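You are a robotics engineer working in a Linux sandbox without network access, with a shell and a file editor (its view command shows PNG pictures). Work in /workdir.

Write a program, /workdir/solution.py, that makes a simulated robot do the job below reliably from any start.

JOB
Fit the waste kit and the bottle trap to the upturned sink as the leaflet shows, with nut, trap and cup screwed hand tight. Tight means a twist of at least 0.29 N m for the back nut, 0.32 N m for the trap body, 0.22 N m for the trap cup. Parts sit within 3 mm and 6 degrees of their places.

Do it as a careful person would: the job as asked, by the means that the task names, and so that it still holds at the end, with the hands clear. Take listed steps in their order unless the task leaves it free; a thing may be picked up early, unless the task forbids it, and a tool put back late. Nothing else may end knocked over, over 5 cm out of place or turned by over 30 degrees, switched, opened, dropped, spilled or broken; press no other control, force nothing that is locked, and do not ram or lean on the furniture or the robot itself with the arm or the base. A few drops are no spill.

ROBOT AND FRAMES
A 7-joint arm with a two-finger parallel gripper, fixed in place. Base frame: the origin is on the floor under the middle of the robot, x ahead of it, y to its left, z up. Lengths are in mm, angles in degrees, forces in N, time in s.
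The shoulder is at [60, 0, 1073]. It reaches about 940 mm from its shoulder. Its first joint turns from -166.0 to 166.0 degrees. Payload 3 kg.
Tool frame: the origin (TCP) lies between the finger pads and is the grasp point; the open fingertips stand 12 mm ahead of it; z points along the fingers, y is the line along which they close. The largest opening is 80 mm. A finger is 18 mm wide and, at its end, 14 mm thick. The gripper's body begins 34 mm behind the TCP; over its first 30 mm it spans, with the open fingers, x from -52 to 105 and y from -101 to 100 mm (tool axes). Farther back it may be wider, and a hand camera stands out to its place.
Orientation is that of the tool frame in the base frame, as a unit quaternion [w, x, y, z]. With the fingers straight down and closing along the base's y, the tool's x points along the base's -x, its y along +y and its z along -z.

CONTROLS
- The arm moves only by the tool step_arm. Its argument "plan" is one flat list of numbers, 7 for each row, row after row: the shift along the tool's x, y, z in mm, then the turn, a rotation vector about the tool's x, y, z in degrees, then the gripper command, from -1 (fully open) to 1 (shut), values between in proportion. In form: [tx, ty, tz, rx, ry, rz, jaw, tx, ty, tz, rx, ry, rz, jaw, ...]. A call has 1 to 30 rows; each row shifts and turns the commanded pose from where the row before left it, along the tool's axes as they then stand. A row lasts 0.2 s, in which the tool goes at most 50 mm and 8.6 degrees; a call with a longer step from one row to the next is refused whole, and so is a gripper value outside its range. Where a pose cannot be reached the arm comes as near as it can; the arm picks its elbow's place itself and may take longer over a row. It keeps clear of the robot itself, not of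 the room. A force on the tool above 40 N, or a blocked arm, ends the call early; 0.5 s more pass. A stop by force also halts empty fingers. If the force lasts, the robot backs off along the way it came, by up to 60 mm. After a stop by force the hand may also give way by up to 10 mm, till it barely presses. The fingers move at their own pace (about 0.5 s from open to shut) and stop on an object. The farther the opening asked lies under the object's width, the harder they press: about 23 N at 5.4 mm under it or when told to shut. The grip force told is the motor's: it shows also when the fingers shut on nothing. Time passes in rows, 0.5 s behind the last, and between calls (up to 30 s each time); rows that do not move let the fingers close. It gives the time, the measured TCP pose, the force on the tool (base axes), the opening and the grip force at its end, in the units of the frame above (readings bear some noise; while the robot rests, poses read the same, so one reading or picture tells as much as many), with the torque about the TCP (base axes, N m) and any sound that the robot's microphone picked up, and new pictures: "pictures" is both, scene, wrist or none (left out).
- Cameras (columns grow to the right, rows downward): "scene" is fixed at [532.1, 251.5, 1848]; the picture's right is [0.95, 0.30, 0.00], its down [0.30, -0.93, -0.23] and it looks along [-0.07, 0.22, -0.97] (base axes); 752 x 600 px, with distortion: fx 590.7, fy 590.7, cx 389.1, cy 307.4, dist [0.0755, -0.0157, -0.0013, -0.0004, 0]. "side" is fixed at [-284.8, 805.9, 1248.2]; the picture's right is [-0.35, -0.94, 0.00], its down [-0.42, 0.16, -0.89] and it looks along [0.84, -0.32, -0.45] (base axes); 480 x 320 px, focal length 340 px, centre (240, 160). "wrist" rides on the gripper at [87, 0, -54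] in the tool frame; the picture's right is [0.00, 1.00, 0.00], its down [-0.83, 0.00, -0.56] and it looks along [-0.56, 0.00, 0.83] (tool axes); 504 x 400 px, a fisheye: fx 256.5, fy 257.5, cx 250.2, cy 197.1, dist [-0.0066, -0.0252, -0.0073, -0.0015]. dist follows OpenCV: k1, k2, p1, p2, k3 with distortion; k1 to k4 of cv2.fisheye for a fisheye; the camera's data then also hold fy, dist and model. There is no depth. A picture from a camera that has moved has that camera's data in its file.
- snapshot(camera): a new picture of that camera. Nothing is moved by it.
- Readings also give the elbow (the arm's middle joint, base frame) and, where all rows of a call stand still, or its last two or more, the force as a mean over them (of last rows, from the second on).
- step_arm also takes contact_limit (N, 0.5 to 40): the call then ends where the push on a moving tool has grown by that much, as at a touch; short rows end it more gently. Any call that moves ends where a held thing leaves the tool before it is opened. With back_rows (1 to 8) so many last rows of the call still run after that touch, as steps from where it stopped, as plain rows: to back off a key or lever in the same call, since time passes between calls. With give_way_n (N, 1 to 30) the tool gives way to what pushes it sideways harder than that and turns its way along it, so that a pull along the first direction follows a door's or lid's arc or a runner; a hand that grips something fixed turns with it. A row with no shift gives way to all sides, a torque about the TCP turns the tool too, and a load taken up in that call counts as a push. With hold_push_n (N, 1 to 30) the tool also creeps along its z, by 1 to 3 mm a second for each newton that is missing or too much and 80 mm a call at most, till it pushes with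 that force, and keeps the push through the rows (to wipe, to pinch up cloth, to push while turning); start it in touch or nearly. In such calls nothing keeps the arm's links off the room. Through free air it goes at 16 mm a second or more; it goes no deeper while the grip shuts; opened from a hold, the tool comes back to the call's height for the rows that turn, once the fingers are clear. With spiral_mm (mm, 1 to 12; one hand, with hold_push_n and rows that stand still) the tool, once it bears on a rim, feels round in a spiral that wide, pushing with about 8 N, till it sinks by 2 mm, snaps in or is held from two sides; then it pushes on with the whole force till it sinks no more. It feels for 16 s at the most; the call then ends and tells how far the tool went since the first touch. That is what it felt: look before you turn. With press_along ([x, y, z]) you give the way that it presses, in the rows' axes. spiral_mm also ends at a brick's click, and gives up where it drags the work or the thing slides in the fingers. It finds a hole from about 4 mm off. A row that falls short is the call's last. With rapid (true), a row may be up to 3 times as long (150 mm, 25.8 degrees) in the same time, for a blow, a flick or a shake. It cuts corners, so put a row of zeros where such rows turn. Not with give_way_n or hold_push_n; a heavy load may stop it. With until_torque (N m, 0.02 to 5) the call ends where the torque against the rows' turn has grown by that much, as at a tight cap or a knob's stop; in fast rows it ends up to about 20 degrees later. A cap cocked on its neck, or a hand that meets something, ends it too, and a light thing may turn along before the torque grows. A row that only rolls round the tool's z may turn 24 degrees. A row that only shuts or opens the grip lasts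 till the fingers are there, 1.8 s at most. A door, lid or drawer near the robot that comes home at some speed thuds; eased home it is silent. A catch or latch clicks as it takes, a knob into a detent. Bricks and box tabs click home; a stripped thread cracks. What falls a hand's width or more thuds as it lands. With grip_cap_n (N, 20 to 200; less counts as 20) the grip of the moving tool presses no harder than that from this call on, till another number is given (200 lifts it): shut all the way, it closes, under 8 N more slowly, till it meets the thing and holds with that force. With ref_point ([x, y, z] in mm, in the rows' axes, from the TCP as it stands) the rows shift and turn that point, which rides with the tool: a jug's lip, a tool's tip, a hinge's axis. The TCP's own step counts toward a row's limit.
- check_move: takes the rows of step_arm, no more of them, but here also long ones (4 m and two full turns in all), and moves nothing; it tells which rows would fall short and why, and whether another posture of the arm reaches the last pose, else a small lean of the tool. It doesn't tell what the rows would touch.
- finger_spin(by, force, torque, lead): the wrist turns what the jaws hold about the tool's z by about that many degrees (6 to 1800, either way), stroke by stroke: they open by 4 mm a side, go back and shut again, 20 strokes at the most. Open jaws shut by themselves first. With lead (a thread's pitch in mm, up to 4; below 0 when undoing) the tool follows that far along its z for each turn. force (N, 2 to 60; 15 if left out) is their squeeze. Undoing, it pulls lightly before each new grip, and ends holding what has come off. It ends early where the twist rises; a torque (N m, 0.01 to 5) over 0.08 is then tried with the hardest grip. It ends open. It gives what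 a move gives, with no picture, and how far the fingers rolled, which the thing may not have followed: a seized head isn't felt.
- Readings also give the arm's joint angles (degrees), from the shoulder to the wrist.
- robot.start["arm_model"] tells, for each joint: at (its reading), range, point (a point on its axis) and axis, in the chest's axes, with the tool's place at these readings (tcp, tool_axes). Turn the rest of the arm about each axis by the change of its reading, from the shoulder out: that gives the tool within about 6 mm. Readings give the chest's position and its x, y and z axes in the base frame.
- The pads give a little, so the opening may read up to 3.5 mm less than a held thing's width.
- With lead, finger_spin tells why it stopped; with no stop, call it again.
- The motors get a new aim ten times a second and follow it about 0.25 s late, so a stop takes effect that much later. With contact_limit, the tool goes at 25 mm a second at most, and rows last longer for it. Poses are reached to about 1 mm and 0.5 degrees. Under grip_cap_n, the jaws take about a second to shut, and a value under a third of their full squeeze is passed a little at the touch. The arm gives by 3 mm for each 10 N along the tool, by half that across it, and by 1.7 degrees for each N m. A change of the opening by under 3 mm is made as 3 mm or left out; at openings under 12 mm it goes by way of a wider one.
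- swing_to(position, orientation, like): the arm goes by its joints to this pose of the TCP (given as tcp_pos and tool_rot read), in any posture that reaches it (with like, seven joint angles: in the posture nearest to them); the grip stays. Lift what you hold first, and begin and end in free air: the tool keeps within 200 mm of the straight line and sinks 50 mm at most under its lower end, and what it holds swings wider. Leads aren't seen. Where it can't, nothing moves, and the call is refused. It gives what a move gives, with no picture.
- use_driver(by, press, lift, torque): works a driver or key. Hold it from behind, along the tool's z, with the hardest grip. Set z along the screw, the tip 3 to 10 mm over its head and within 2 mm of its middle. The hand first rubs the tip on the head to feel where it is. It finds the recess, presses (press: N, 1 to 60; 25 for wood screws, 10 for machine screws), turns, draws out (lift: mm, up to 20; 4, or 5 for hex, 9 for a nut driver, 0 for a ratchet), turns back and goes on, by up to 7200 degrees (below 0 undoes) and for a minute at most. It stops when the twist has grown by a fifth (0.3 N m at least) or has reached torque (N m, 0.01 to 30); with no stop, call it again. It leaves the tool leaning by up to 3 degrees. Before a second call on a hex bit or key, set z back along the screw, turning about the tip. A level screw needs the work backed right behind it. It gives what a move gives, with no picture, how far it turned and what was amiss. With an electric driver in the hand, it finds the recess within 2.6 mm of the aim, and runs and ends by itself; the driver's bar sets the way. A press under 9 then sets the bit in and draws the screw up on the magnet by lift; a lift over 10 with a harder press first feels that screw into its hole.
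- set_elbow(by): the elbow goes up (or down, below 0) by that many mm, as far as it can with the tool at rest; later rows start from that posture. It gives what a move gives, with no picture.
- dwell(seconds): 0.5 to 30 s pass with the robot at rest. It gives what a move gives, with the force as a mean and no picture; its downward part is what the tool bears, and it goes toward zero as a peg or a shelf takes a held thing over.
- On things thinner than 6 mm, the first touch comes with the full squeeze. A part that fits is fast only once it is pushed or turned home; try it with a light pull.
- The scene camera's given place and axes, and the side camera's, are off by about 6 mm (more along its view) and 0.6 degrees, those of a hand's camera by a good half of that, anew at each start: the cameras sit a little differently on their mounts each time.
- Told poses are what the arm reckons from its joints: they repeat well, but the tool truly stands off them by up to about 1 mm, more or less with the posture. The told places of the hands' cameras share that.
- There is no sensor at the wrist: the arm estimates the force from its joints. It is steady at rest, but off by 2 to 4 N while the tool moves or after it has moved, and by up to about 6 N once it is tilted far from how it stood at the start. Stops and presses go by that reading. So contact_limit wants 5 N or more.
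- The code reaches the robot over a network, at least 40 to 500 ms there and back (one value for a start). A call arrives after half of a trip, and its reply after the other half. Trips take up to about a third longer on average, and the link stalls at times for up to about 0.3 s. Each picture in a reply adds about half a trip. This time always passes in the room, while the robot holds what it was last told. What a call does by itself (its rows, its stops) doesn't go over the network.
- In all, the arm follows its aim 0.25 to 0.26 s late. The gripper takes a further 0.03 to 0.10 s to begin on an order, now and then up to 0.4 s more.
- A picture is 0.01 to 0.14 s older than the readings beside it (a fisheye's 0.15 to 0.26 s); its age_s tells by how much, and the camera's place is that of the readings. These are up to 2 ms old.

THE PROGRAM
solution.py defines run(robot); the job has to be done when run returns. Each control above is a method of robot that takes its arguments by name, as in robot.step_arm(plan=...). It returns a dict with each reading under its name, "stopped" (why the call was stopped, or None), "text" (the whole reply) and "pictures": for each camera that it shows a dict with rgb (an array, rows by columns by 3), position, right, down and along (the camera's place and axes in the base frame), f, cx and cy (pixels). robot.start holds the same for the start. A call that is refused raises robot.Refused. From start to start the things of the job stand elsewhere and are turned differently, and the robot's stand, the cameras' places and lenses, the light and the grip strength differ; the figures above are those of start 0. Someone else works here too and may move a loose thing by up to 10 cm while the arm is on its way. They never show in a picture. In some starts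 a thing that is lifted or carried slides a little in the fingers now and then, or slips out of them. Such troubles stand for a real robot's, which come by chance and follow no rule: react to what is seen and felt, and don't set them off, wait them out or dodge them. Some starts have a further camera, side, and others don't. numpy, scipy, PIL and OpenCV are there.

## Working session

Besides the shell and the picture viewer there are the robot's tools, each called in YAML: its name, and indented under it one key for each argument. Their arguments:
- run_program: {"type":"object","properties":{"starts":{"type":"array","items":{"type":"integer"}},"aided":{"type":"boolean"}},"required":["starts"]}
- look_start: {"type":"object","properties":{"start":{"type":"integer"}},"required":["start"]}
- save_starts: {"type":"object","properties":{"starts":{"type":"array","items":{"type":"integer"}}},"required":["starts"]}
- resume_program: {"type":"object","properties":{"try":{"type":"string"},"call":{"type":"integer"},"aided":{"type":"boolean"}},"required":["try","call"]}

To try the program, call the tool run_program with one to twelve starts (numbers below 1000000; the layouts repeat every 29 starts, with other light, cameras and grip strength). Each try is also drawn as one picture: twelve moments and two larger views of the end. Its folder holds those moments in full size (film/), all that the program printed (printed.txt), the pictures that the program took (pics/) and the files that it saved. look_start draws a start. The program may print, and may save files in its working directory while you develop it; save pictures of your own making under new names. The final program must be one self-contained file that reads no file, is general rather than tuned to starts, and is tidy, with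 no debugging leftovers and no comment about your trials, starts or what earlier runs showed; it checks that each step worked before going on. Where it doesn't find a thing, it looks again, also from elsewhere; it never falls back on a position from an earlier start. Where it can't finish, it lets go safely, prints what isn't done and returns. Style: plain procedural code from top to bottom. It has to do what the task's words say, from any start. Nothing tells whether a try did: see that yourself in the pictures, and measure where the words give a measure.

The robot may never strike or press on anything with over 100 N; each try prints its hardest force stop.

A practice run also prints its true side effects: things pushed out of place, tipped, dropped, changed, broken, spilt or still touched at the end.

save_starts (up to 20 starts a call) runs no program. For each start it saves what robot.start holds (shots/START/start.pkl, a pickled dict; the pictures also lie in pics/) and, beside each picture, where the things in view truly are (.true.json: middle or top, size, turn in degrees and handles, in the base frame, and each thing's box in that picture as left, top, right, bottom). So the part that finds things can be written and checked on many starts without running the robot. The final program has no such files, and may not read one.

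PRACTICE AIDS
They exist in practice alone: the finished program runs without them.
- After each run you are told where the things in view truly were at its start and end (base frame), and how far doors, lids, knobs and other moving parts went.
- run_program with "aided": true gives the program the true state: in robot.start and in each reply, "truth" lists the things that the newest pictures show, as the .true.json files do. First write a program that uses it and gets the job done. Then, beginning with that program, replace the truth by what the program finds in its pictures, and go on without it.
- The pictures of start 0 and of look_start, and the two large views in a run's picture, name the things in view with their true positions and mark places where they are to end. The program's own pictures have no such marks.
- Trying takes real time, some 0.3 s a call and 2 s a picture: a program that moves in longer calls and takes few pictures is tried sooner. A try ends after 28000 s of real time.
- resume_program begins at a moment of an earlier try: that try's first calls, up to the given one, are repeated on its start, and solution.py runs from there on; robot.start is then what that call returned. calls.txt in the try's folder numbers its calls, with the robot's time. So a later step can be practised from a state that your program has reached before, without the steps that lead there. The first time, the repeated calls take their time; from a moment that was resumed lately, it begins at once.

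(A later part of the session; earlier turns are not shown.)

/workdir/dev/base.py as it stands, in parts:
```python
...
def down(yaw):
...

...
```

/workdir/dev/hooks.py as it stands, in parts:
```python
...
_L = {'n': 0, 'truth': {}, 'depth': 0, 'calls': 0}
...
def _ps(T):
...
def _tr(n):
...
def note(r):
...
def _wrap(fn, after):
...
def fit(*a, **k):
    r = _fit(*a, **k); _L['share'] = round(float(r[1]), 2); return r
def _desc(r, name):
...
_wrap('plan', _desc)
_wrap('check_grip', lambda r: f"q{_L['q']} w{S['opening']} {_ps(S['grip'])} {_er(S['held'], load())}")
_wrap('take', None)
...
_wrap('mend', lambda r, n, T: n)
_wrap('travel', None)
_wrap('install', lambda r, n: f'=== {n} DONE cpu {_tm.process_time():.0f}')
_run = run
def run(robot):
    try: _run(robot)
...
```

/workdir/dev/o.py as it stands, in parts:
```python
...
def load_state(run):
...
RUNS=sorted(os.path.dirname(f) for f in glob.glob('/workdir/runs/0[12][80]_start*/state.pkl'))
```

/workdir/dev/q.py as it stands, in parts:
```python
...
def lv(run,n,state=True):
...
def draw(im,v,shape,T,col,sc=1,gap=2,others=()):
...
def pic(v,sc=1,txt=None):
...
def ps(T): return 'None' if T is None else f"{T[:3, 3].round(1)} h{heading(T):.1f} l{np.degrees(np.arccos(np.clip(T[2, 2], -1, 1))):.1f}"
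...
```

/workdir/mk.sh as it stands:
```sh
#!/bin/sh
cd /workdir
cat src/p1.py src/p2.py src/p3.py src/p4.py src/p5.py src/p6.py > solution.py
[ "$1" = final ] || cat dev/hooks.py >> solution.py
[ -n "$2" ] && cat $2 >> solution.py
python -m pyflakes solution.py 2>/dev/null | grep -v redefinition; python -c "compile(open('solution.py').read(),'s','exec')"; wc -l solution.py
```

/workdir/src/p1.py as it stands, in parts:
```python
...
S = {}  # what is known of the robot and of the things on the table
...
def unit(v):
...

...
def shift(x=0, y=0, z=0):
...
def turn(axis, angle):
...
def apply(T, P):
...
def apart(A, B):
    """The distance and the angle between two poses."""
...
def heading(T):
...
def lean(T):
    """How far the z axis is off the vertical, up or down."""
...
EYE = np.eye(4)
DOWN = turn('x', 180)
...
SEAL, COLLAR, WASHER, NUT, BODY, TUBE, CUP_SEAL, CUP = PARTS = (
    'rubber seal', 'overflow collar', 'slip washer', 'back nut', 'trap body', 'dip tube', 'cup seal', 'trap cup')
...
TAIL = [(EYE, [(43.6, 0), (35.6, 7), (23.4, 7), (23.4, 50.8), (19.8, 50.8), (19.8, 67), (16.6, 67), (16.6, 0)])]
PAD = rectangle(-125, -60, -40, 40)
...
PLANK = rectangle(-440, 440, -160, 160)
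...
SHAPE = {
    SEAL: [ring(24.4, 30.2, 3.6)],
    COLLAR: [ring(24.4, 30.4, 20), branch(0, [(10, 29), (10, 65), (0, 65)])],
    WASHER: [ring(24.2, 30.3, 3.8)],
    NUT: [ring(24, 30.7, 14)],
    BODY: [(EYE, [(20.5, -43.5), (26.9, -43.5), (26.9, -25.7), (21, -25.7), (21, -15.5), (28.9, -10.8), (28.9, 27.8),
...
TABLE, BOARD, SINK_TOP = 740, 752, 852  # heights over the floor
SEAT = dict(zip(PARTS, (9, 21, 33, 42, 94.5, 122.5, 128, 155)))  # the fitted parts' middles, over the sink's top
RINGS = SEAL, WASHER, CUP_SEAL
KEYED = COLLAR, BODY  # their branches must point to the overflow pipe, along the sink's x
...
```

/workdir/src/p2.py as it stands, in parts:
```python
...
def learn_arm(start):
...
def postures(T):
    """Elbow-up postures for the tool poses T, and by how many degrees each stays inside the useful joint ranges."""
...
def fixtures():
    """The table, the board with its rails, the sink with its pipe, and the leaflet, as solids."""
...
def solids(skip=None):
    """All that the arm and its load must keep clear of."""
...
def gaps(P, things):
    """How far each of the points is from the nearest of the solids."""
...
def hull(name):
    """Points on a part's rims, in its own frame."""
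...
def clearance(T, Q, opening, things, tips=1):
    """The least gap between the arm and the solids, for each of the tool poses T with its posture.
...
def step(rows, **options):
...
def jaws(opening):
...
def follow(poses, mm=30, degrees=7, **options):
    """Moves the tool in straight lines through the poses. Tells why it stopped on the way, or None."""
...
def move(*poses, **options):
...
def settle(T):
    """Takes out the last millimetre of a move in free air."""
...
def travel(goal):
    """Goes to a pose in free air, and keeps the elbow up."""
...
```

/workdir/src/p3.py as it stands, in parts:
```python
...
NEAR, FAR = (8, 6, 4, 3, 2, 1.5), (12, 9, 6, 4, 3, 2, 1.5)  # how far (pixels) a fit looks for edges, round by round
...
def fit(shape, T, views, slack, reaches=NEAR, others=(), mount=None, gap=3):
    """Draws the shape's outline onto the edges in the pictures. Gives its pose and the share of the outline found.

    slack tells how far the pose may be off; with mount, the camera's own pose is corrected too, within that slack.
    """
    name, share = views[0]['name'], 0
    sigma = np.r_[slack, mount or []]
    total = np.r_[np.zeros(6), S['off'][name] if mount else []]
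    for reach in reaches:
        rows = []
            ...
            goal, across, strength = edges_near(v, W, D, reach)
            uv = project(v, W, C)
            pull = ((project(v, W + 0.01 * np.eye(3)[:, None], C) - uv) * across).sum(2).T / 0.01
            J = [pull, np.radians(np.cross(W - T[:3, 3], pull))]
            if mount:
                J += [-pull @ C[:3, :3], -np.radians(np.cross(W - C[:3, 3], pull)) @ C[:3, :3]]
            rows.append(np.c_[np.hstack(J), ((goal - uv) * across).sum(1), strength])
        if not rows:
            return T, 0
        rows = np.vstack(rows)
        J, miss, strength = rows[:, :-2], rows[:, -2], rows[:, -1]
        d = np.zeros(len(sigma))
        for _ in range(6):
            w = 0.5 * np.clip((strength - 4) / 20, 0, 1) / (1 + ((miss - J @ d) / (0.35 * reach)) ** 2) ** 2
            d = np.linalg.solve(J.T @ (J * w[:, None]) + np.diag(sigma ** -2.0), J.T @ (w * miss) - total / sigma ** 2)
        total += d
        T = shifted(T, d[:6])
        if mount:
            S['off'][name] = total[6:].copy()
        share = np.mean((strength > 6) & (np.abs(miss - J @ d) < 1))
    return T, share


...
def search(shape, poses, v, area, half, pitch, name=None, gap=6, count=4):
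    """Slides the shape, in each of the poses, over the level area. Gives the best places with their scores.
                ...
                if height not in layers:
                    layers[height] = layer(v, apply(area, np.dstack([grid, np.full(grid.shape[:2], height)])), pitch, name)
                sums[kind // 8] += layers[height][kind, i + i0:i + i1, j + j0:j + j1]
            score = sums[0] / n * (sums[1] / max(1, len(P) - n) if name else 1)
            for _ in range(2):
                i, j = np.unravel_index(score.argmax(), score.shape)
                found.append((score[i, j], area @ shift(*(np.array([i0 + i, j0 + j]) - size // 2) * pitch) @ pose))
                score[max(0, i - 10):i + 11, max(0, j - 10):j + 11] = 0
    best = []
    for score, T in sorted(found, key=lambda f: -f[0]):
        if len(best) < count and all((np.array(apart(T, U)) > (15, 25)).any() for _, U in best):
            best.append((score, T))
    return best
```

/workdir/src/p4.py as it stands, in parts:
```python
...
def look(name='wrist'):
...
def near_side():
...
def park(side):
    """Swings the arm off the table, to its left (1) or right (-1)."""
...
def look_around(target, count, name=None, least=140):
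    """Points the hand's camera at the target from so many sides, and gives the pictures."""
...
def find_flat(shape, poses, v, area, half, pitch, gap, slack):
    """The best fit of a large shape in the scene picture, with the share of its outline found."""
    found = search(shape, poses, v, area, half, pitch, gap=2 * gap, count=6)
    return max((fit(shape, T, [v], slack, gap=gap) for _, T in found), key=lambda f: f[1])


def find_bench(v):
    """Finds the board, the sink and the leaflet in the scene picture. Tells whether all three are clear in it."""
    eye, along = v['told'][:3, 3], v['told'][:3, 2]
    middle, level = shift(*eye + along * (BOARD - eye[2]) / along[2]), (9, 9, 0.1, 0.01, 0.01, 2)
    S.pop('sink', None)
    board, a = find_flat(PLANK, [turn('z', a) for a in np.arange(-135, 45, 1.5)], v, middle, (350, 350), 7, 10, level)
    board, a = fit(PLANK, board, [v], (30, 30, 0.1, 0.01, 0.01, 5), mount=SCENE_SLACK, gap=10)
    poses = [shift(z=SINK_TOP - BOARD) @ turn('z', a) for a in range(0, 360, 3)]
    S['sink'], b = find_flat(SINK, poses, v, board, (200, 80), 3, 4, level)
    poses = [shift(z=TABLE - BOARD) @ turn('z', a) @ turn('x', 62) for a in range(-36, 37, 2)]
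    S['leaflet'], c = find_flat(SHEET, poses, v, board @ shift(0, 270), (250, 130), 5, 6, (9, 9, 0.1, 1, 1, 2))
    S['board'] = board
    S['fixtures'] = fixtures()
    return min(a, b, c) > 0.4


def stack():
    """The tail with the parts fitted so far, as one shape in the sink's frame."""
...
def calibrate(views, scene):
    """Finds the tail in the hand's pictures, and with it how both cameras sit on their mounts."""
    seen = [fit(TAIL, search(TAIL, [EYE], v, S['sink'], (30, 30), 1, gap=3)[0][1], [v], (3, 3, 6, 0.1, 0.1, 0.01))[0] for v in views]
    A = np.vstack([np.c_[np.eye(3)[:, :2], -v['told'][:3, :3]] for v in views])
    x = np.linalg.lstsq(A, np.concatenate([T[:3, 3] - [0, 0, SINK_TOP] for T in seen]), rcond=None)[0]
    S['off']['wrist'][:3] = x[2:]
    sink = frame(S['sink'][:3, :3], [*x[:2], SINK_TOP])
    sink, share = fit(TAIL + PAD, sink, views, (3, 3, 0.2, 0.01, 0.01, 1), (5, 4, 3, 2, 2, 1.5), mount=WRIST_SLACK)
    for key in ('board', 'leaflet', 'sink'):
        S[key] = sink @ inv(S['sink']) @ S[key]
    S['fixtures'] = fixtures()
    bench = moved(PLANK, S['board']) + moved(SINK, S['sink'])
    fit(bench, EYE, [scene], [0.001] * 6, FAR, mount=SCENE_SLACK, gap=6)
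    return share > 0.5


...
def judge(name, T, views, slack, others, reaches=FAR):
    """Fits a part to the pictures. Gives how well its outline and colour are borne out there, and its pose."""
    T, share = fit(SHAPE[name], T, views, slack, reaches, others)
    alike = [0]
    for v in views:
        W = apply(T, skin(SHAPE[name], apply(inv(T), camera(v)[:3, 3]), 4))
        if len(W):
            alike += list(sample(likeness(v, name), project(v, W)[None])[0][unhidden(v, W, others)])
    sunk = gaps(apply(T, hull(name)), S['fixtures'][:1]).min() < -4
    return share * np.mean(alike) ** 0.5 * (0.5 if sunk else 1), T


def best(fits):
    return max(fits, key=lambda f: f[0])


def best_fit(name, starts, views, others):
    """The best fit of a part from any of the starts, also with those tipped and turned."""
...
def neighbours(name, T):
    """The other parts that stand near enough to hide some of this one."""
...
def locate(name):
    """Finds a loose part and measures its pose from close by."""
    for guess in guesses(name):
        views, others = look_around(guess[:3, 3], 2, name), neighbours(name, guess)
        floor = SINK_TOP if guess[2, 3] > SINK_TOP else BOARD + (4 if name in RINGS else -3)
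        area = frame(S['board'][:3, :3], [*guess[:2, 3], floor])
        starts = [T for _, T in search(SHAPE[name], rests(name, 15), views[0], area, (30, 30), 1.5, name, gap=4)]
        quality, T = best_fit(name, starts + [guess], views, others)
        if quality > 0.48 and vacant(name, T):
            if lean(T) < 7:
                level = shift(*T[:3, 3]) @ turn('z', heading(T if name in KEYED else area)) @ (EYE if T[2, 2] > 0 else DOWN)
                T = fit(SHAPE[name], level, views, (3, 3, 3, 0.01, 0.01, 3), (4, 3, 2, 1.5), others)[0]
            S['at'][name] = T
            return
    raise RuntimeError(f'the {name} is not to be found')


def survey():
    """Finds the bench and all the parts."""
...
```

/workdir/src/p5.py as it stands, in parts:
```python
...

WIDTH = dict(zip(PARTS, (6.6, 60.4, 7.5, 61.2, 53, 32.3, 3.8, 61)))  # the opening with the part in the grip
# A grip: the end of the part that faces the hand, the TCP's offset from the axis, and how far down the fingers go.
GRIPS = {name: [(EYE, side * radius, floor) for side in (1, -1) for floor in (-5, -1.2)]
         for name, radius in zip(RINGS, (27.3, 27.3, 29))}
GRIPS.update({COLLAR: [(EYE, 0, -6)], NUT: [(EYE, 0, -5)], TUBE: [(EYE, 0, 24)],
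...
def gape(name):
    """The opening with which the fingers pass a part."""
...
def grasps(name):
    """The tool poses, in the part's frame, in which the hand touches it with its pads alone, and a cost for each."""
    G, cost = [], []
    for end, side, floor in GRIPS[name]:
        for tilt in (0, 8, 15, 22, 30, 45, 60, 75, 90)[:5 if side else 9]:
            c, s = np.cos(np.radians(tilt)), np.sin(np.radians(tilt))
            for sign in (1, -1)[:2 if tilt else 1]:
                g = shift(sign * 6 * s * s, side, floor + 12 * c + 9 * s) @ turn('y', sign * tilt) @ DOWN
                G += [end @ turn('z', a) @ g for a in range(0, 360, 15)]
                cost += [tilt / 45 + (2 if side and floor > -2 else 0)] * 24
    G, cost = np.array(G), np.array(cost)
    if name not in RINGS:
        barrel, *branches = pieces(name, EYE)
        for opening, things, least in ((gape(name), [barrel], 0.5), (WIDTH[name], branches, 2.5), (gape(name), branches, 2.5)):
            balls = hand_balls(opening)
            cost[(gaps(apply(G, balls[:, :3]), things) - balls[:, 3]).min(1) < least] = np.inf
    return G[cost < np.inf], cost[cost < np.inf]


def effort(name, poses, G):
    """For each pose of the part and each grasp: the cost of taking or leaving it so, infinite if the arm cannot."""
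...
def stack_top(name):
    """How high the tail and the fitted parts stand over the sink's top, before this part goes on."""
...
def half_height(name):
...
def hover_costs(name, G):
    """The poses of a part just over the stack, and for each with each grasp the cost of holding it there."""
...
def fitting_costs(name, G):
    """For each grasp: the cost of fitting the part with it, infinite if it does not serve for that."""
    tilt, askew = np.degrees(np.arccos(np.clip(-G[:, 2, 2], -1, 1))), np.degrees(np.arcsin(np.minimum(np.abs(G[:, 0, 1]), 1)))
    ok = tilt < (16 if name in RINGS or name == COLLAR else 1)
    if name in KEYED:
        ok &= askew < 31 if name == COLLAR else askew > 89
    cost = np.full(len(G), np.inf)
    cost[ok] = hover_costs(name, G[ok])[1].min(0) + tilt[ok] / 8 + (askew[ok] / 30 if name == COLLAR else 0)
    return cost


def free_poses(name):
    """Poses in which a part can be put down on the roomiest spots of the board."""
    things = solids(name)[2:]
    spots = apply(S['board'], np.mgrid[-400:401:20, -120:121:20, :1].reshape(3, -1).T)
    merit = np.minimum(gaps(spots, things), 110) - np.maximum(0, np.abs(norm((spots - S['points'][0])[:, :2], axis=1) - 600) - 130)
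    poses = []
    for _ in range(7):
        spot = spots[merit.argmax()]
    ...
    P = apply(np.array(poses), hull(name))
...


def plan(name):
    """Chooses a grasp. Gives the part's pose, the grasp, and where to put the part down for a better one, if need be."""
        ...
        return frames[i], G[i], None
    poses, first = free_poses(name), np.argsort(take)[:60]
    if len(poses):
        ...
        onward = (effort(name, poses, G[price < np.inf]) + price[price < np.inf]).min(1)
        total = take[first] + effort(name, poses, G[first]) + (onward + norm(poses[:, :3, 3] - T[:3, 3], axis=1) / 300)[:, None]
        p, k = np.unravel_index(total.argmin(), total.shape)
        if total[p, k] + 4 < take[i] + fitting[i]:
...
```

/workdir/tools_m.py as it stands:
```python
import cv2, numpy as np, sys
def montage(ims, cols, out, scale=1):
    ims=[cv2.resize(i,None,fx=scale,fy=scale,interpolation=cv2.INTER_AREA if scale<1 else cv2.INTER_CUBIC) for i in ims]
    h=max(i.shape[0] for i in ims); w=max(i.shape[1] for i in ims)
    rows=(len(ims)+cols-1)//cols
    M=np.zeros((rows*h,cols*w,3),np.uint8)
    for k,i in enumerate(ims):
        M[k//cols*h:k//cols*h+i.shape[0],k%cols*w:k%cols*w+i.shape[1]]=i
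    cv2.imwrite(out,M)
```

View /workdir/tmp/m.png

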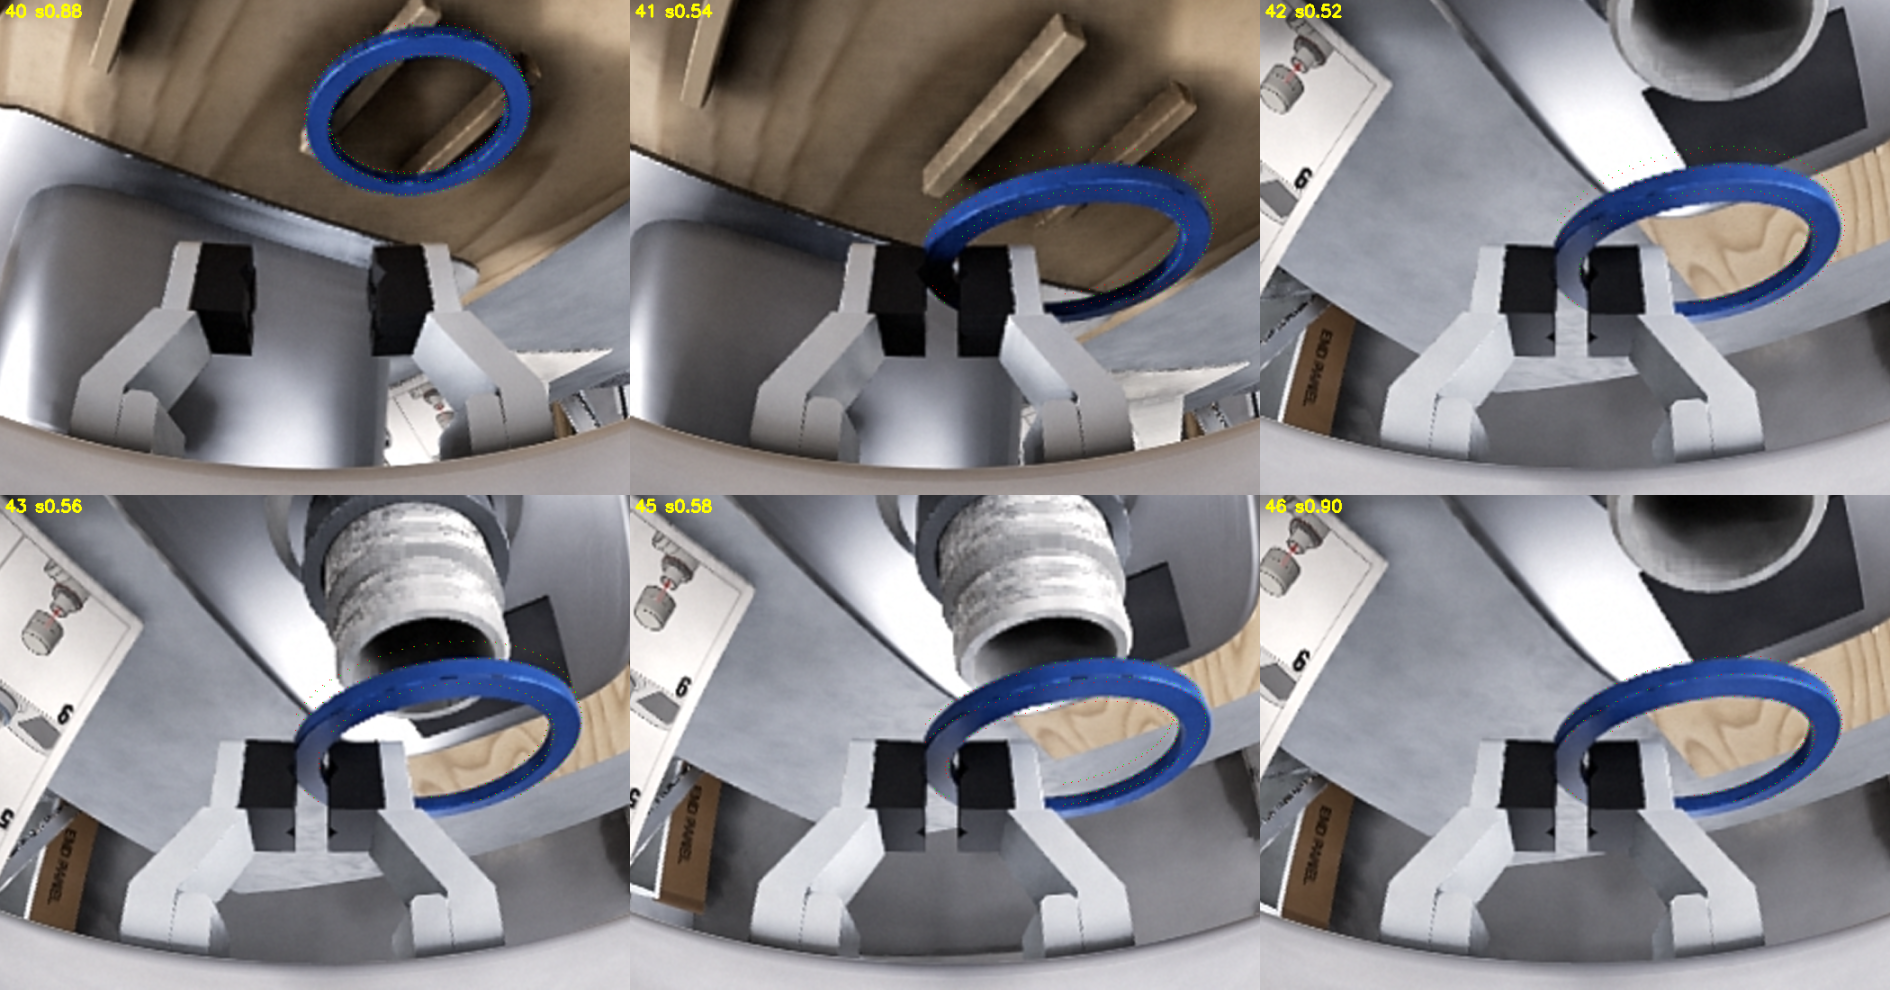

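```bash
cd /workdir && python - <<'EOF'
import re
def sub(p,pairs):
    s=open(p).read()
    for a,b in pairs:
        assert s.count(a)==1,(p,a,s.count(a))
        s=s.replace(a,b)
    open(p,'w').write(s)
sub('src/p3.py',[
('Gives its pose and the share of the outline found.','Gives the share of the outline found, and its pose.'),
('            return T, 0\n','            return 0, T\n'),
('    return T, share\n','''    return share, T


def best(fits):
    return max(fits, key=lambda f: f[0])
'''),
('''    best = []
    for score, T in sorted(found, key=lambda f: -f[0]):
        if len(best) < count and all((np.array(apart(T, U)) > (15, 25)).any() for _, U in best):
            best.append((score, T))
    return best''','''    kept = []
    for score, T in sorted(found, key=lambda f: -f[0]):
        if len(kept) < count and all((np.array(apart(T, U)) > (15, 25)).any() for _, U in kept):
            kept.append((score, T))
    return kept'''),
])
sub('src/p4.py',[
('''def best(fits):
    return max(fits, key=lambda f: f[0])


''',''),
('''    """The best fit of a large shape in the scene picture, with the share of its outline found."""''','''    """The best fit of a large shape in the scene picture."""'''),
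("return max((fit(shape, T, [v], slack, gap=gap) for _, T in found), key=lambda f: f[1])","return best(fit(shape, T, [v], slack, gap=gap) for _, T in found)"),
("    board, a = find_flat(PLANK","    a, board = find_flat(PLANK"),
("    board, a = fit(PLANK","    a, board = fit(PLANK"),
("    S['sink'], b = find_flat","    b, S['sink'] = find_flat"),
("    S['leaflet'], c = find_flat","    c, S['leaflet'] = find_flat"),
('''    seen = [fit(TAIL, search(TAIL, [EYE], v, S['sink'], (30, 30), 1, gap=3)[0][1], [v], (3, 3, 6, 0.1, 0.1, 0.01))[0] for v in views]''',
 '''    shape = stack()
    seen = [fit(shape, search(shape, [EYE], v, S['sink'], (30, 30), 1, gap=3)[0][1], [v], (3, 3, 6, 0.1, 0.1, 0.01))[1] for v in views]'''),
("    sink, share = fit(TAIL + PAD,","    share, sink = fit(shape + PAD,"),
("    T, share = fit(SHAPE[name], T, views, slack, reaches, others)","    share, T = fit(SHAPE[name], T, views, slack, reaches, others)"),
("(4, 3, 2, 1.5), others)[0]","(4, 3, 2, 1.5), others)[1]"),
])
sub('src/p5.py',[
('''GRIPS = {name: [(EYE, side * radius, floor) for side in (1, -1) for floor in (-5, -1.2)]
         for name, radius in zip(RINGS, (27.3, 27.3, 29))}''','''GRIPS = {name: [(EYE, radius, -5), (EYE, -radius, -5)] for name, radius in zip(RINGS, (27.3, 27.3, 29))}'''),
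("(6.6, 60.4, 7.5, 61.2, 53, 32.3, 3.8, 61)","(6.6, 60.4, 6.4, 61, 52.6, 32.2, 3.8, 61.3)"),
('''        for tilt in (0, 8, 15, 22, 30, 45, 60, 75, 90)[:5 if side else 9]:
            c, s = np.cos(np.radians(tilt)), np.sin(np.radians(tilt))
            for sign in (1, -1)[:2 if tilt else 1]:
                g = shift(sign * 6 * s * s, side, floor + 12 * c + 9 * s) @ turn('y', sign * tilt) @ DOWN
                G += [end @ turn('z', a) @ g for a in range(0, 360, 15)]
                cost += [tilt / 45 + (2 if side and floor > -2 else 0)] * 24
    G, cost = np.array(G), np.array(cost)
''','''        for tilt in np.arange(-30, 31, 7.5) if side else np.arange(-90, 91, 7.5):
            c, s = np.cos(np.radians(tilt)), np.sin(np.radians(tilt))
            height = floor + 12 * c + 9 * abs(s)
            g = shift(height * s / c if side else 6 * s * abs(s), side, height) @ turn('y', tilt) @ DOWN
            G += [end @ turn('z', a) @ g for a in range(0, 360, 15)]
            cost += [abs(tilt) / 45] * 24
    G, cost = np.concatenate([G, G @ shift(z=-3)]), np.concatenate([cost, np.add(cost, 2.5)])  # also with the very tips
'''),
("    ok = tilt < (16 if name in RINGS or name == COLLAR else 1)","    ok = tilt < (1 if name in (BODY, TUBE) else 16)"),
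('''    merit = np.minimum(gaps(spots, things), 110) - np.maximum(0, np.abs(norm((spots - S['points'][0])[:, :2], axis=1) - 600) - 130)''',
 '''    merit = np.minimum(gaps(spots, things), 110) - np.maximum(0, np.abs(norm((spots - S['points'][0])[:, :2], axis=1) - 600) - 130)'''),
('''    poses, first = free_poses(name), np.argsort(take)[:60]''','''    poses, first = free_poses(name), np.argsort(take)[:80]'''),
('''        total = take[first] + effort(name, poses, G[first]) + (onward + norm(poses[:, :3, 3] - T[:3, 3], axis=1) / 300)[:, None]
''','''        edge = np.maximum(0, -60 - (inv(S['board']) @ poses)[:, 1, 3])  # the table ends beside the board's near side
        onward += edge / 40 + norm(poses[:, :3, 3] - T[:3, 3], axis=1) / 300
        total = take[first] + effort(name, poses, G[first]) + onward[:, None]
'''),
])
EOF
cat > src/p6.py <<'EOF'


# ---------------------------------------------------------------- handling a part

def load():
    """The pose of the held part."""
    return S['tool'] @ S['grip']


def check_grip():
    """Makes sure that the part is still in the fingers, and measures how it sits there.

    Gives the picture and the share of the part's outline that was found in it.
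    """
    name, v = S['held'], look()
    if abs(S['opening'] - WIDTH[name]) > 2.5:
        raise RuntimeError(f'the {name} is not in the fingers')
    for mm, degrees, reaches in ((7, 14, FAR), (3, 6, NEAR)):
        jolts = [EYE] + [jolt for s in (1, -1) for jolt in (shift(x=s * mm), shift(z=s * mm), turn('y', s * degrees))]
        share, T = best(fit(SHAPE[name], S['tool'] @ jolt @ S['grip'], [v], (3, 3, 3, 4, 4, 4), reaches) for jolt in jolts)
        if share > 0.35:
            S['grip'] = inv(S['tool']) @ T
    return v, share


def creep(goal, force=7):
    """Moves the tool slowly towards a pose until it touches something. Gives how far it still has to go."""
    why = follow([goal], mm=4, contact_limit=force)
    if why and 'as much as was asked' not in why:
        raise RuntimeError(why)
    return apart(S['tool'], goal)[0] if why else 0


def grip(name, T):
    """Shuts the fingers on the part at T and lifts it a little."""
    jaws(0)
    S['held'], S['grip'] = name, inv(S['tool']) @ T
    move(shift(z=25) @ S['tool'], mm=8)
    check_grip()


def take(name, T, g):
    """Takes the loose part at T with the grasp g, after a last look at it."""
    jaws(gape(name))
    travel(T @ g @ shift(z=-45))
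    share, seen = fit(SHAPE[name], T, [look()], (2, 2, 0.5, 0.5, 0.5, 1), NEAR, neighbours(name, T))
    if share < 0.42 or apart(T, seen)[0] > 5:
        raise RuntimeError(f'the {name} is no longer where it was')
    goal = seen @ g
    move(goal @ shift(z=-35), mm=10)
    left = creep(goal)
    if left > 5:
        raise RuntimeError(f'something is in the way to the {name}')
    if left:
        move(S['tool'] @ shift(z=-0.7))
    else:
        settle(goal)
    S['taken'] = S['tool']
    grip(name, seen)


def let_go():
    name, S['held'] = S['held'], None
    S['at'][name] = load()
    jaws(WIDTH[name] + 11)


def put_down(goal):
    """Lowers the held part till it stands, with the tool about at the goal, and draws the hand back."""
    move(shift(z=15) @ goal, mm=8)
    creep(shift(z=-6) @ goal, 6)
    let_go()
    move(S['tool'] @ shift(z=-50), mm=15)


def fetch(name):
    """Takes the part with a grasp that serves to fit it; if there is none, it first puts the part down another way."""
    for _ in range(6):
        T, g, spot = plan(name)
        take(name, T, g)
        if spot is None:
            return
        travel(shift(z=30) @ spot @ inv(S['grip']))
        check_grip()
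        put_down(spot @ inv(S['grip']))
        locate(name)
    raise RuntimeError(f'the {name} cannot be brought into a good grasp')


def recover():
    """After a mishap: lays a held part back where it came from, and draws the open hand back."""
    if S['held'] and S['opening'] > 1.5:
        follow([shift(z=15 if S['tool'][2, 3] < SINK_TOP else 70) @ S['tool']], mm=10)
        travel(shift(z=30) @ S['taken'])
        put_down(S['taken'])
    else:
        if S['held']:
            let_go()
        follow([S['tool'] @ shift(z=-45)], mm=10)


# ---------------------------------------------------------------- fitting a part

ENTRY = {COLLAR: 31, NUT: 51, BODY: 101, TUBE: 136.5, CUP: 163}  # where a part's middle is when it is to be let go, pushed or turned
THREAD = {NUT: (2.3, 0.35, 0.45), BODY: (2.3, 0.38, 0.5), CUP: (2.7, 0.3, 0.38)}  # the pitch; the twists (N m) to seat and to tighten


def on_sink(T):
    return inv(S['sink']) @ T


def find_stack(shape, views, others):
    """Measures the sink's place anew, as it shifts a little under the work."""
    share, sink = fit(shape, S['sink'], views, (3, 3, 0.1, 0.01, 0.01, 0.7), others=others)
    if share < 0.4:
        raise RuntimeError('the sink is no longer where it was')
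    S['sink'] = sink
    S['fixtures'] = fixtures()


def line_up(name):
    """Brings the held part over the stack, in line with it, and gives the tool's pose there."""
    poses, cost = hover_costs(name, inv(S['grip'])[None])
    pose = on_sink(poses[cost.argmin()])
    for _ in range(4):
        hover = S['sink'] @ pose @ inv(S['grip'])
        travel(shift(*unit(hover[:3, 0] * [1, 1, 0]) * -45) @ hover)
        v, share = check_grip()
        find_stack(stack(), [v], [(SHAPE[name], load())])
        before = S['grip']
        hover = S['sink'] @ pose @ inv(before)
        if share < 0.42 or lean(hover) > 25:
            break
        move(hover, mm=15)
        check_grip()
        distance, angle = apart(before, S['grip'])
        if distance < 1.5 and angle < 3:
            S['grip'] = before
            return hover
    raise RuntimeError(f'the {name} has slid in the fingers')


def drop_on(name, hover):
    """Lets a ring fall over the stack from as low as the inner finger allows."""
    tips = apply(hover, np.array([(x, 0, 12) for x in (-9, 9)]))[:, 2].min()
    goal = shift(z=SINK_TOP + stack_top(name) + 2 - tips) @ hover
    move(goal, mm=8)
    settle(goal)
    let_go()


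def lower_on(name, hover):
    """Lowers the part over the stack, and feels round for the way in where it meets a rim."""
    start, end = -15, ENTRY[name] - (0 if name == COLLAR else 6) - on_sink(hover @ S['grip'])[2, 3]
    for r, a in [(0, 0)] + [(r, a) for r in (1.2, 2.4) for a in (0, 120, 240, 60, 180, 300)]:
        x, y = r * np.cos(np.radians(a)), r * np.sin(np.radians(a))
        move(shift(x, y, start) @ hover, mm=8)
        settle(shift(x, y, start) @ hover)
        creep(shift(x, y, end) @ hover, 6)
        if on_sink(load())[2, 3] < ENTRY[name] + 4:
            return
        start = S['tool'][2, 3] - hover[2, 3] + 4
    raise RuntimeError(f'the {name} does not go on')


def on_axis(height, way):
    """The tool's pose on the stack's axis, straight down, so high over the sink's top, with its x at that heading."""
    return shift(*S['sink'][:2, 3], SINK_TOP + height) @ turn('z', way) @ DOWN


def grip_height(name, T):
    """How high over the sink's top the TCP holds the part that is at T on the stack."""
    return max(T[2, 3] + GRIPS[name][0][2] + 12, stack_top(name) - 30)


def spin(name, by, torque):
    """Turns the part between the fingers. Tells whether it stopped at that twist."""
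    why = note(S['robot'].finger_spin(by=by, force=20, torque=torque, lead=np.sign(by) * THREAD[name][0]))['stopped']
    S['jaw'] = 1 - min(S['opening'], 80) / 40
    if why and by > 0 and 'torque asked' not in why:
        raise RuntimeError(why)
    return bool(why)


def screw(name):
    """Screws home the part between the fingers, and tightens it."""
    stops = 0
    for _ in range(5):
        stops = stops + 1 if spin(name, 800, THREAD[name][1]) else 0
        if stops and (spin(name, 60, THREAD[name][2]) or stops > 1):
            S['tight'].add(name)
            return
    raise RuntimeError(f'the {name} does not take on its thread')


def rise(name):
    """Draws the open hand up off the stack."""
    move(shift(z=max(15, SINK_TOP + stack_top(name) + 30 - S['tool'][2, 3])) @ S['tool'], mm=15)


def set_on(name):
    """Puts the held part on the stack and brings it home."""
    hover = line_up(name)
    if name in RINGS:
        drop_on(name, hover)
    else:
        lower_on(name, hover)
    if name == TUBE:
        step([np.zeros(6)] * 10, hold_push_n=24)
    if name in (COLLAR, TUBE):
        let_go()
    if name in THREAD:
        goal = on_axis(grip_height(name, on_sink(load())), heading(S['tool']))
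        distance, angle = apart(S['tool'], goal)
        if distance > 2 or angle > 2.5:
            let_go()
            move(goal, mm=5)
            settle(goal)
        S['at'][name], S['held'] = load(), None
        screw(name)
    rise(name)


def inspect(name):
    """Looks at the stack from three sides. Gives the part's pose on it, in the sink's frame, or None if it is not there."""
    seat = S['sink'] @ shift(z=SEAT[name])
    views = look_around(seat[:3, 3] + [0, 0, half_height(name)], 3)
    find_stack(stack() + PAD, views, [(SHAPE[name], seat)])
    others = [(stack(), S['sink'])]
    starts = [S['sink'] @ shift(z=z) for z in np.arange(SEAT[name], stack_top(name) + half_height(name) + 3, 5)]
    quality, T = best(judge(name, T, views, (2, 2, 3, 3, 3, 3), others, NEAR) for T in starts)
    if quality < 0.5 or not seated(name, on_sink(T)):
        quality, T = best([(quality, T), best_fit(name, starts[::2], views, others)])
    return on_sink(T) if quality > 0.4 else None


def seated(name, T):
    """Whether a part at T in the sink's frame is in its place."""
    aligned = name not in KEYED or abs(heading(T)) < 5
    return norm(T[:2, 3]) < 2.5 and abs(T[2, 3] - SEAT[name]) < 2.8 and lean(T) < 4.5 and aligned


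# ---------------------------------------------------------------- mending

def come_down(name, height, way, opening, force=7):
    """Comes down on the stack's axis with the fingers so far apart, to that height or a touch. Gives what is left to go."""
    poses = np.array([on_axis(height, way), on_axis(height, way + 180)])
    goal = poses[np.abs(postures(poses)[0][:, 6] + 60).argmin()]
    over = shift(z=max(SINK_TOP + stack_top(name), apply(S['at'][name], hull(name))[:, 2].max()) + 20 - goal[2, 3]) @ goal
    travel(over)
    jaws(opening)
    settle(over)
    return creep(goal, force)


def comb(name, T):
    """Centres a ring that hangs on the stack, and strokes it down."""
    (inner, _), (outer, _) = SHAPE[name][0][1][:2]
    x, y = T[:2, 3] + 20 * T[:2, 2] * np.sign(T[2, 2])
    way = heading(S['sink']) + np.degrees(np.arctan2(y, x)) + 90
    come_down(name, grip_height(name, T) - 0.3 * lean(T), way, 80)
    jaws(2 * outer)
    jaws(2 * outer + 10)
    rise(name)
    come_down(name, grip_height(name, shift(z=SEAT[name] + 8)), way, 2 * inner + 2)


def mend(name, T):
    """Puts right a part that is on the stack at T, but not in its place or not tight."""
    if name in RINGS:
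        comb(name, T)
    elif name == TUBE:
        come_down(name, SEAT[TUBE] + half_height(TUBE) + 4, heading(S['sink']) + 90, 20, 36)
    else:
        if come_down(name, grip_height(name, T), heading(S['sink'] @ T) + (90 if name == BODY else 0), 80) > 3:
            raise RuntimeError(f'the fingers do not get round the {name}')
        if name in THREAD and name not in S['tight'] and T[2, 3] < ENTRY[name] + 3 and lean(T) < 5:
            screw(name)
        else:
            lift_off(name, T)
            return set_on(name)
    rise(name)


def lift_off(name, T):
    """Takes the part between the fingers off the stack again, and unscrews it first if need be."""
    if name in S['tight']:
        S['tight'].remove(name)
        any(spin(name, -800, 0.7) for _ in range(3))
        T = on_sink(S['tool'] @ DOWN @ shift(z=-GRIPS[name][0][2] - 12))
    grip(name, S['sink'] @ T)
    if name == BODY:
        S['grip'] = inv(S['tool']) @ best_fit(name, [load() @ turn('z', a) for a in range(0, 360, 45)], [look()], ())[1]


# ---------------------------------------------------------------- the job

def install(name):
    """Fits one part. After a mishap it looks where the parts are now, and goes on from there."""
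    T = None
    for attempt in range(5):
        try:
            if T is None:
                for other in PARTS[PARTS.index(name):] if attempt else ():
                    locate(other)
                fetch(name)
                set_on(name)
            else:
                mend(name, T)
        except (RuntimeError, S['robot'].Refused) as why:
            print(f'{name}: {why}')
            recover()
        T = inspect(name)
        if T is not None:
            S['at'][name] = S['sink'] @ T
            if seated(name, T) and (name in S['tight'] or name not in THREAD):
                S['fitted'][name] = shift(z=SEAT[name]) @ turn('z', heading(T))
                return
    raise RuntimeError(f'the {name} could not be fitted')


def run(robot):
    S.update(robot=robot, jaw=-1, held=None, at={}, fitted={}, tight=set(), fixtures=[], off={'wrist': np.zeros(6), 'scene': np.zeros(6)})
    learn_arm(robot.start)
    note(robot.start)
    try:
        survey()
        for name in PARTS:
            install(name)
        park(near_side())
    except (RuntimeError, robot.Refused) as why:
        print(f'Stopped: {why}. Not fitted:', ', '.join(name for name in PARTS if name not in S['fitted']) or 'nothing')
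EOF
python - <<'EOF'
p='/workdir/dev/hooks.py'; s=open(p).read()
s=s.replace("_L['share'] = round(float(r[1]), 2)","_L['share'] = round(float(r[0]), 2)")
s=s.replace("""f"q{_L['q']} w{S['opening']} {_ps(S['grip'])}""","""f"s{r[1]:.2f} w{S['opening']} {_ps(S['grip'])}""")
s=s.replace("_wrap('travel', None)","""_wrap('travel', None)
_wrap('come_down', lambda r, *a: f"{a} left {r:.1f} {_ps(on_sink(S['tool']))}")
_wrap('step', lambda r, rows, **k: f"hold {on_sink(S['tool'])[:3, 3]} F{r['wrist_force']} w{S['opening']} {_tr(TUBE)}" if 'hold_push_n' in k else None)
_wrap('let_go', lambda r: f"{on_sink(S['tool'])[:3, 3]} F{S['reply']['wrist_force']}")""")
open(p,'w').write(s)
EOF
./mk.sh
cat > tmp/a.py <<'EOF'
exec(open('/workdir/dev/q.py').read())
import re
rng=np.random.default_rng(int(sys.argv[1]))
out={}
for run in sorted(glob.glob('/workdir/runs/021*'))[int(sys.argv[1])::2]:
    r=os.path.basename(run)
    for l in open(run+'/log.txt'):
        m=re.search(r'check_grip.* v(\d+)',l)
        if m:
            v=lv(r,int(m.group(1))); name=S['held']; look=lambda: v
            t0=time.time(); s0=check_grip()[1]; s0=check_grip()[1]; G=S['grip']; ok=[]
            for k in range(2):
                S['grip']=shift(rng.uniform(-5,5),0,rng.uniform(-8,2))@turn('y',rng.uniform(-15,15))@G
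                s=check_grip()[1]; d=norm(G[:3,3]-S['grip'][:3,3]); a=np.degrees(np.arccos(min(1,G[:3,2]@S['grip'][:3,2])))
                ok.append(d<1.2 and a<3)
            out.setdefault(name,[]).append((s0,np.mean(ok),(time.time()-t0)/4))
for n,x in out.items():
    x=np.array(x); print(n,len(x),'share',np.sort(x[:,0])[:5],'conv',x[:,1].mean().round(2),'t',x[:,2].mean().round(2))
EOF
export OMP_NUM_THREADS=1; python tmp/a.py 0 > tmp/a.txt & python tmp/a.py 1 > tmp/b.txt; wait; cat tmp/a.txt tmp/b.txt
```

```text
1313 solution.py
rubber seal 6 share [0.63 0.7  0.75 0.75 0.76] conv 1.0 t 0.16
overflow collar 6 share [0.62 0.66 0.69 0.7  0.73] conv 1.0 t 0.21
slip washer 10 share [0.73 0.76 0.8  0.83 0.84] conv 0.8 t 0.15
back nut 6 share [0.6  0.65 0.65 0.68 0.69] conv 1.0 t 0.17
trap body 15 share [0.53 0.57 0.61 0.61 0.62] conv 0.8 t 0.38
rubber seal 6 share [0.68 0.71 0.81 0.82 0.83] conv 1.0 t 0.16
overflow collar 6 share [0.61 0.71 0.74 0.75 0.75] conv 0.92 t 0.22
slip washer 6 share [0.72 0.74 0.82 0.87 0.91] conv 0.75 t 0.15
back nut 8 share [0.63 0.67 0.68 0.69 0.7 ] conv 0.94 t 0.17
trap body 13 share [0.59 0.64 0.66 0.68 0.71] conv 0.88 t 0.38
dip tube 9 share [0.76 0.82 0.84 0.85 0.86] conv 1.0 t 0.15
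cup seal 6 share [0.71 0.79 0.79 0.79 0.79] conv 0.58 t 0.16
trap cup 6 share [0.64 0.65 0.69 0.69 0.73] conv 1.0 t 0.18
```

```bash
cd /workdir && cat > sub.py <<'EOF'
def sub(p,pairs):
    s=open(p).read()
    for a,b in pairs:
        assert s.count(a)==1,(p,a,s.count(a))
        s=s.replace(a,b)
    open(p,'w').write(s)
EOF
python - <<'EOF'
from sub import sub
sub('src/p6.py',[('''    for mm, degrees, reaches in ((7, 14, FAR), (3, 6, NEAR)):
        jolts = [EYE] + [jolt for s in (1, -1) for jolt in (shift(x=s * mm), shift(z=s * mm), turn('y', s * degrees))]
''','''    for mm, reaches in ((6, FAR), (2.5, NEAR)):
        jolts = [shift(x, 0, z) @ turn('y', 2 * a) for x in (0, mm, -mm) for z in (0, mm, -mm) for a in (0, mm, -mm)]
''')])
EOF
export OMP_NUM_THREADS=1; python tmp/a.py 0 > tmp/a.txt & python tmp/a.py 1 > tmp/b.txt; wait; cat tmp/a.txt tmp/b.txt
cat > dev/t9.py <<'EOF'
exec(open('/workdir/dev/o.py').read())
S['fitted']={}
def desc(name,T,g,P):
    W=T@g; Q,m=postures(W[None])
    s=f"t{np.degrees(np.arccos(np.clip(-g[2,2],-1,1))):.0f} l{lean(W):.0f} m{m[0]:.0f} r{clearance(W[None],Q,gape(name),solids(name))[0]:.1f} z{g[2,3]:.0f}"
    if P is not None: s+=f" -> {(inv(S['board'])@P)[:2,3].round()} {'up' if P[2,2]>.9 else 'LY' if abs(P[2,2])<.9 else 'DOWN'} l{lean(P@g):.0f} |"
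    return s
for run in RUNS[int(sys.argv[1])::2]:
    tr=load_state(run); S['at']=pickle.load(open(run+'/at.pkl','rb'))
    for n in PARTS:
        t0=time.time(); out=''
        try:
            for k in range(4):
                T,g,P=plan(n); out+=' '+desc(n,T,g,P)
                if P is None: break
                S['at'][n]=P
        except RuntimeError as e: out+=' FAIL '+str(e)
        if k or 'FAIL' in out or lean(T@g)>14: print(int(run[-2:])%29,f'{n:16s} {time.time()-t0:.0f}s',out)
        S['at'][n]=S['sink']@shift(z=SEAT[n])
EOF
python dev/t9.py 0 > tmp/a.txt & python dev/t9.py 1 > tmp/b.txt; wait; cat tmp/a.txt tmp/b.txt
```

```text
rubber seal 6 share [0.63 0.72 0.75 0.75 0.77] conv 1.0 t 0.57
overflow collar 6 share [0.65 0.67 0.69 0.7  0.74] conv 1.0 t 0.78
slip washer 10 share [0.74 0.78 0.83 0.84 0.85] conv 0.95 t 0.56
back nut 6 share [0.62 0.64 0.67 0.69 0.69] conv 1.0 t 0.63
trap body 15 share [0.52 0.61 0.61 0.62 0.63] conv 1.0 t 1.41
rubber seal 6 share [0.69 0.73 0.81 0.83 0.84] conv 1.0 t 0.59
overflow collar 6 share [0.61 0.72 0.73 0.75 0.76] conv 1.0 t 0.8
slip washer 6 share [0.71 0.78 0.81 0.89 0.91] conv 0.92 t 0.55
back nut 8 share [0.63 0.69 0.69 0.7  0.72] conv 1.0 t 0.64
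trap body 13 share [0.64 0.66 0.67 0.69 0.71] conv 1.0 t 1.47
dip tube 9 share [0.77 0.83 0.87 0.88 0.88] conv 1.0 t 0.55
cup seal 6 share [0.73 0.78 0.79 0.79 0.81] conv 0.58 t 0.56
trap cup 6 share [0.64 0.65 0.69 0.69 0.74] conv 1.0 t 0.62
8 trap body        9s  t90 l8 m38 r15.5 z-34 -> [380.  60.] LY l9 | t60 l34 m6 r5.0 z47 -> [380.  60.] up l60 | t0 l0 m23 r77.0 z46
8 dip tube         2s  t75 l21 m5 r1.8 z37 -> [-320. -120.] up l75 | t0 l0 m19 r61.5 z36
11 overflow collar  0s  t15 l15 m3 r5.4 z11
11 trap body        8s  t98 l12 m19 r30.2 z-35 -> [360. -40.] LY l14 | t90 l23 m32 r7.1 z42 -> [360. -40.] up l90 | t0 l0 m28 r44.2 z46
17 trap body        6s  t23 l64 m55 r13.6 z48 -> [400. -40.] up l22 | t0 l0 m60 r46.2 z46
28 overflow collar  0s  t15 l15 m17 r3.0 z8
28 trap body        5s  t68 l46 m36 r2.1 z46 -> [ 320. -120.] up l68 | t0 l0 m17 r65.9 z46
28 dip tube         2s  t38 l38 m16 r44.3 z39 -> [260.  40.] up l38 | t0 l0 m46 r11.3 z36
2 trap body        6s  t30 l55 m54 r12.1 z48 -> [380. 120.] up l30 | t0 l0 m58 r77.0 z46
2 trap cup         0s  t15 l15 m10 r23.2 z10
12 trap body        10s  t98 l17 m29 r18.8 z-35 -> [300. 100.] LY l13 | t60 l34 m36 r4.4 z47 -> [-380.  120.] up l60 | t0 l0 m24 r77.0 z46
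12 cup seal         1s  t15 l15 m25 r4.9 z9
23 trap body        5s  t45 l33 m2 r15.2 z50 -> [340. -20.] up l45 | t0 l0 m46 r67.0 z46
23 dip tube         2s  t23 l23 m45 r13.4 z39 -> [260.  40.] up l23 | t0 l0 m40 r11.4 z36
26 trap body        6s  t15 l53 m21 r18.7 z47 -> [380.  60.] up l15 | t0 l0 m36 r75.2 z46
26 trap cup         1s  t0 l17 m41 r14.7 z8
10 back nut         2s  t38 l38 m12 r1.6 z10 -> [-380.  -40.] up l38 | t0 l0 m42 r2.0 z7
10 trap body        5s  t82 l11 m21 r6.1 z44 -> [400.  -0.] up l83 | t0 l0 m16 r66.4 z46
10 dip tube         3s  t23 l23 m60 r11.6 z39 -> [300.  80.] up l23 | t0 l0 m56 r58.3 z36
14 back nut         0s  t0 l20 m25 r2.2 z7
14 trap body        4s  t68 l33 m42 r2.1 z46 -> [380.  20.] up l68 | t0 l0 m17 r42.9 z46
14 dip tube         2s  t8 l8 m17 r61.7 z37 -> [380. 120.] up l7 | t0 l0 m24 r61.5 z36
22 trap body        5s  t8 l80 m31 r11.4 z47 -> [380. -60.] up l7 | t0 l0 m43 r41.6 z46
22 dip tube         2s  t90 l14 m22 r1.4 z33 -> [-400. -120.] up l90 | t0 l0 m56 r61.5 z36
0 slip washer      0s  t15 l15 m10 r1.8 z9
0 back nut         0s  t0 l23 m20 r2.2 z7
0 trap body        13s  t90 l24 m30 r2.6 z-34 -> [300.  40.] LY l22 | t90 l8 m45 r10.4 z-34 -> [300.  40.] LY l8 | t75 l25 m42 r2.1 z45 -> [ 340. -120.] up l75 | t0 l0 m51 r32.7 z46
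9 slip washer      0s  t15 l15 m10 r2.1 z9
9 trap body        4s  t60 l34 m36 r5.1 z47 -> [360. -40.] up l60 | t0 l0 m56 r25.9 z46
9 trap cup         1s  t0 l18 m36 r14.1 z8
19 overflow collar  0s  t15 l15 m15 r4.2 z8
19 trap body        5s  t90 l23 m47 r9.3 z42 -> [ 360. -120.] up l90 | t0 l0 m22 r64.0 z46
19 trap cup         1s  t0 l19 m49 r14.1 z8
24 trap body        10s  t105 l20 m34 r11.8 z-37 -> [-380.  120.] LY l20 | t68 l29 m17 r6.0 z46 -> [-400.   40.] up l68 | t0 l0 m19 r77.0 z46
24 trap cup         7s  t38 l27 m15 r19.2 z11 -> [380.  60.] up l38 | t0 l0 m24 r21.0 z8
```

```bash
cd /workdir && cat > tmp/b.py <<'EOF'
exec(open('/workdir/dev/q.py').read())
ims=[]; rng=np.random.default_rng(0)
for run,n in (('021_start96',95),('021_start96',96),('021_start96',97),('021_start88',93),('021_start88',94),('021_start88',95)):
    v=lv(run,n); look=lambda: v; check_grip(); s0=check_grip()[1]; G=S['grip']; T=load()
    im=pic(v,2.2); draw(im,v,SHAPE[CUP_SEAL],T,(0,255,0),2.2)
    print(run,n,round(s0,2),ps(G))
    for k in range(5):
        S['grip']=shift(rng.uniform(-5,5),0,rng.uniform(-8,2))@turn('y',rng.uniform(-15,15))@G
        s=check_grip()[1]; d=norm(G[:3,3]-S['grip'][:3,3]); a=np.degrees(np.arccos(min(1,G[:3,2]@S['grip'][:3,2])))
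        if d>1.2 or a>3: print('     ',round(s,2),ps(S['grip'])); draw(im,v,SHAPE[CUP_SEAL],load(),(255,255,0),2.2)
    im=im[400:880,200:900].copy(); ims.append(im)
montage(ims,3,'tmp/m.png',0.9)
EOF
python tmp/b.py
```

```text
021_start96 95 0.73 [ 0.5 27.8  6.7] h-89.9 l179.1
      0.6 [-0.9 28.4  7.4] h-89.8 l179.5
021_start96 96 0.82 [ 0.9 27.7  6.3] h-90.0 l179.5
021_start96 97 0.79 [ 0.5 27.9  6.6] h-90.0 l179.4
021_start88 93 0.78 [ 0.6 28.2  6.5] h-90.0 l178.8
      0.8 [ 1.4 27.7  5.6] h-90.3 l178.0
      0.83 [ 1.9 27.4  5.3] h-90.2 l178.1
      0.82 [ 1.7 27.5  5.5] h-90.2 l178.2
021_start88 94 0.81 [ 0.2 28.6  7.2] h-89.8 l179.3
      0.81 [ 1.1 27.9  6.2] h-89.5 l178.6
      0.8 [ 0.9 28.1  6.4] h-89.6 l178.7
      0.81 [ 1.  27.9  6.2] h-89.8 l178.6
      0.81 [ 1.  27.9  6.2] h-89.8 l178.7
021_start88 95 0.79 [ 1.  27.9  6.1] h-89.9 l178.6
```

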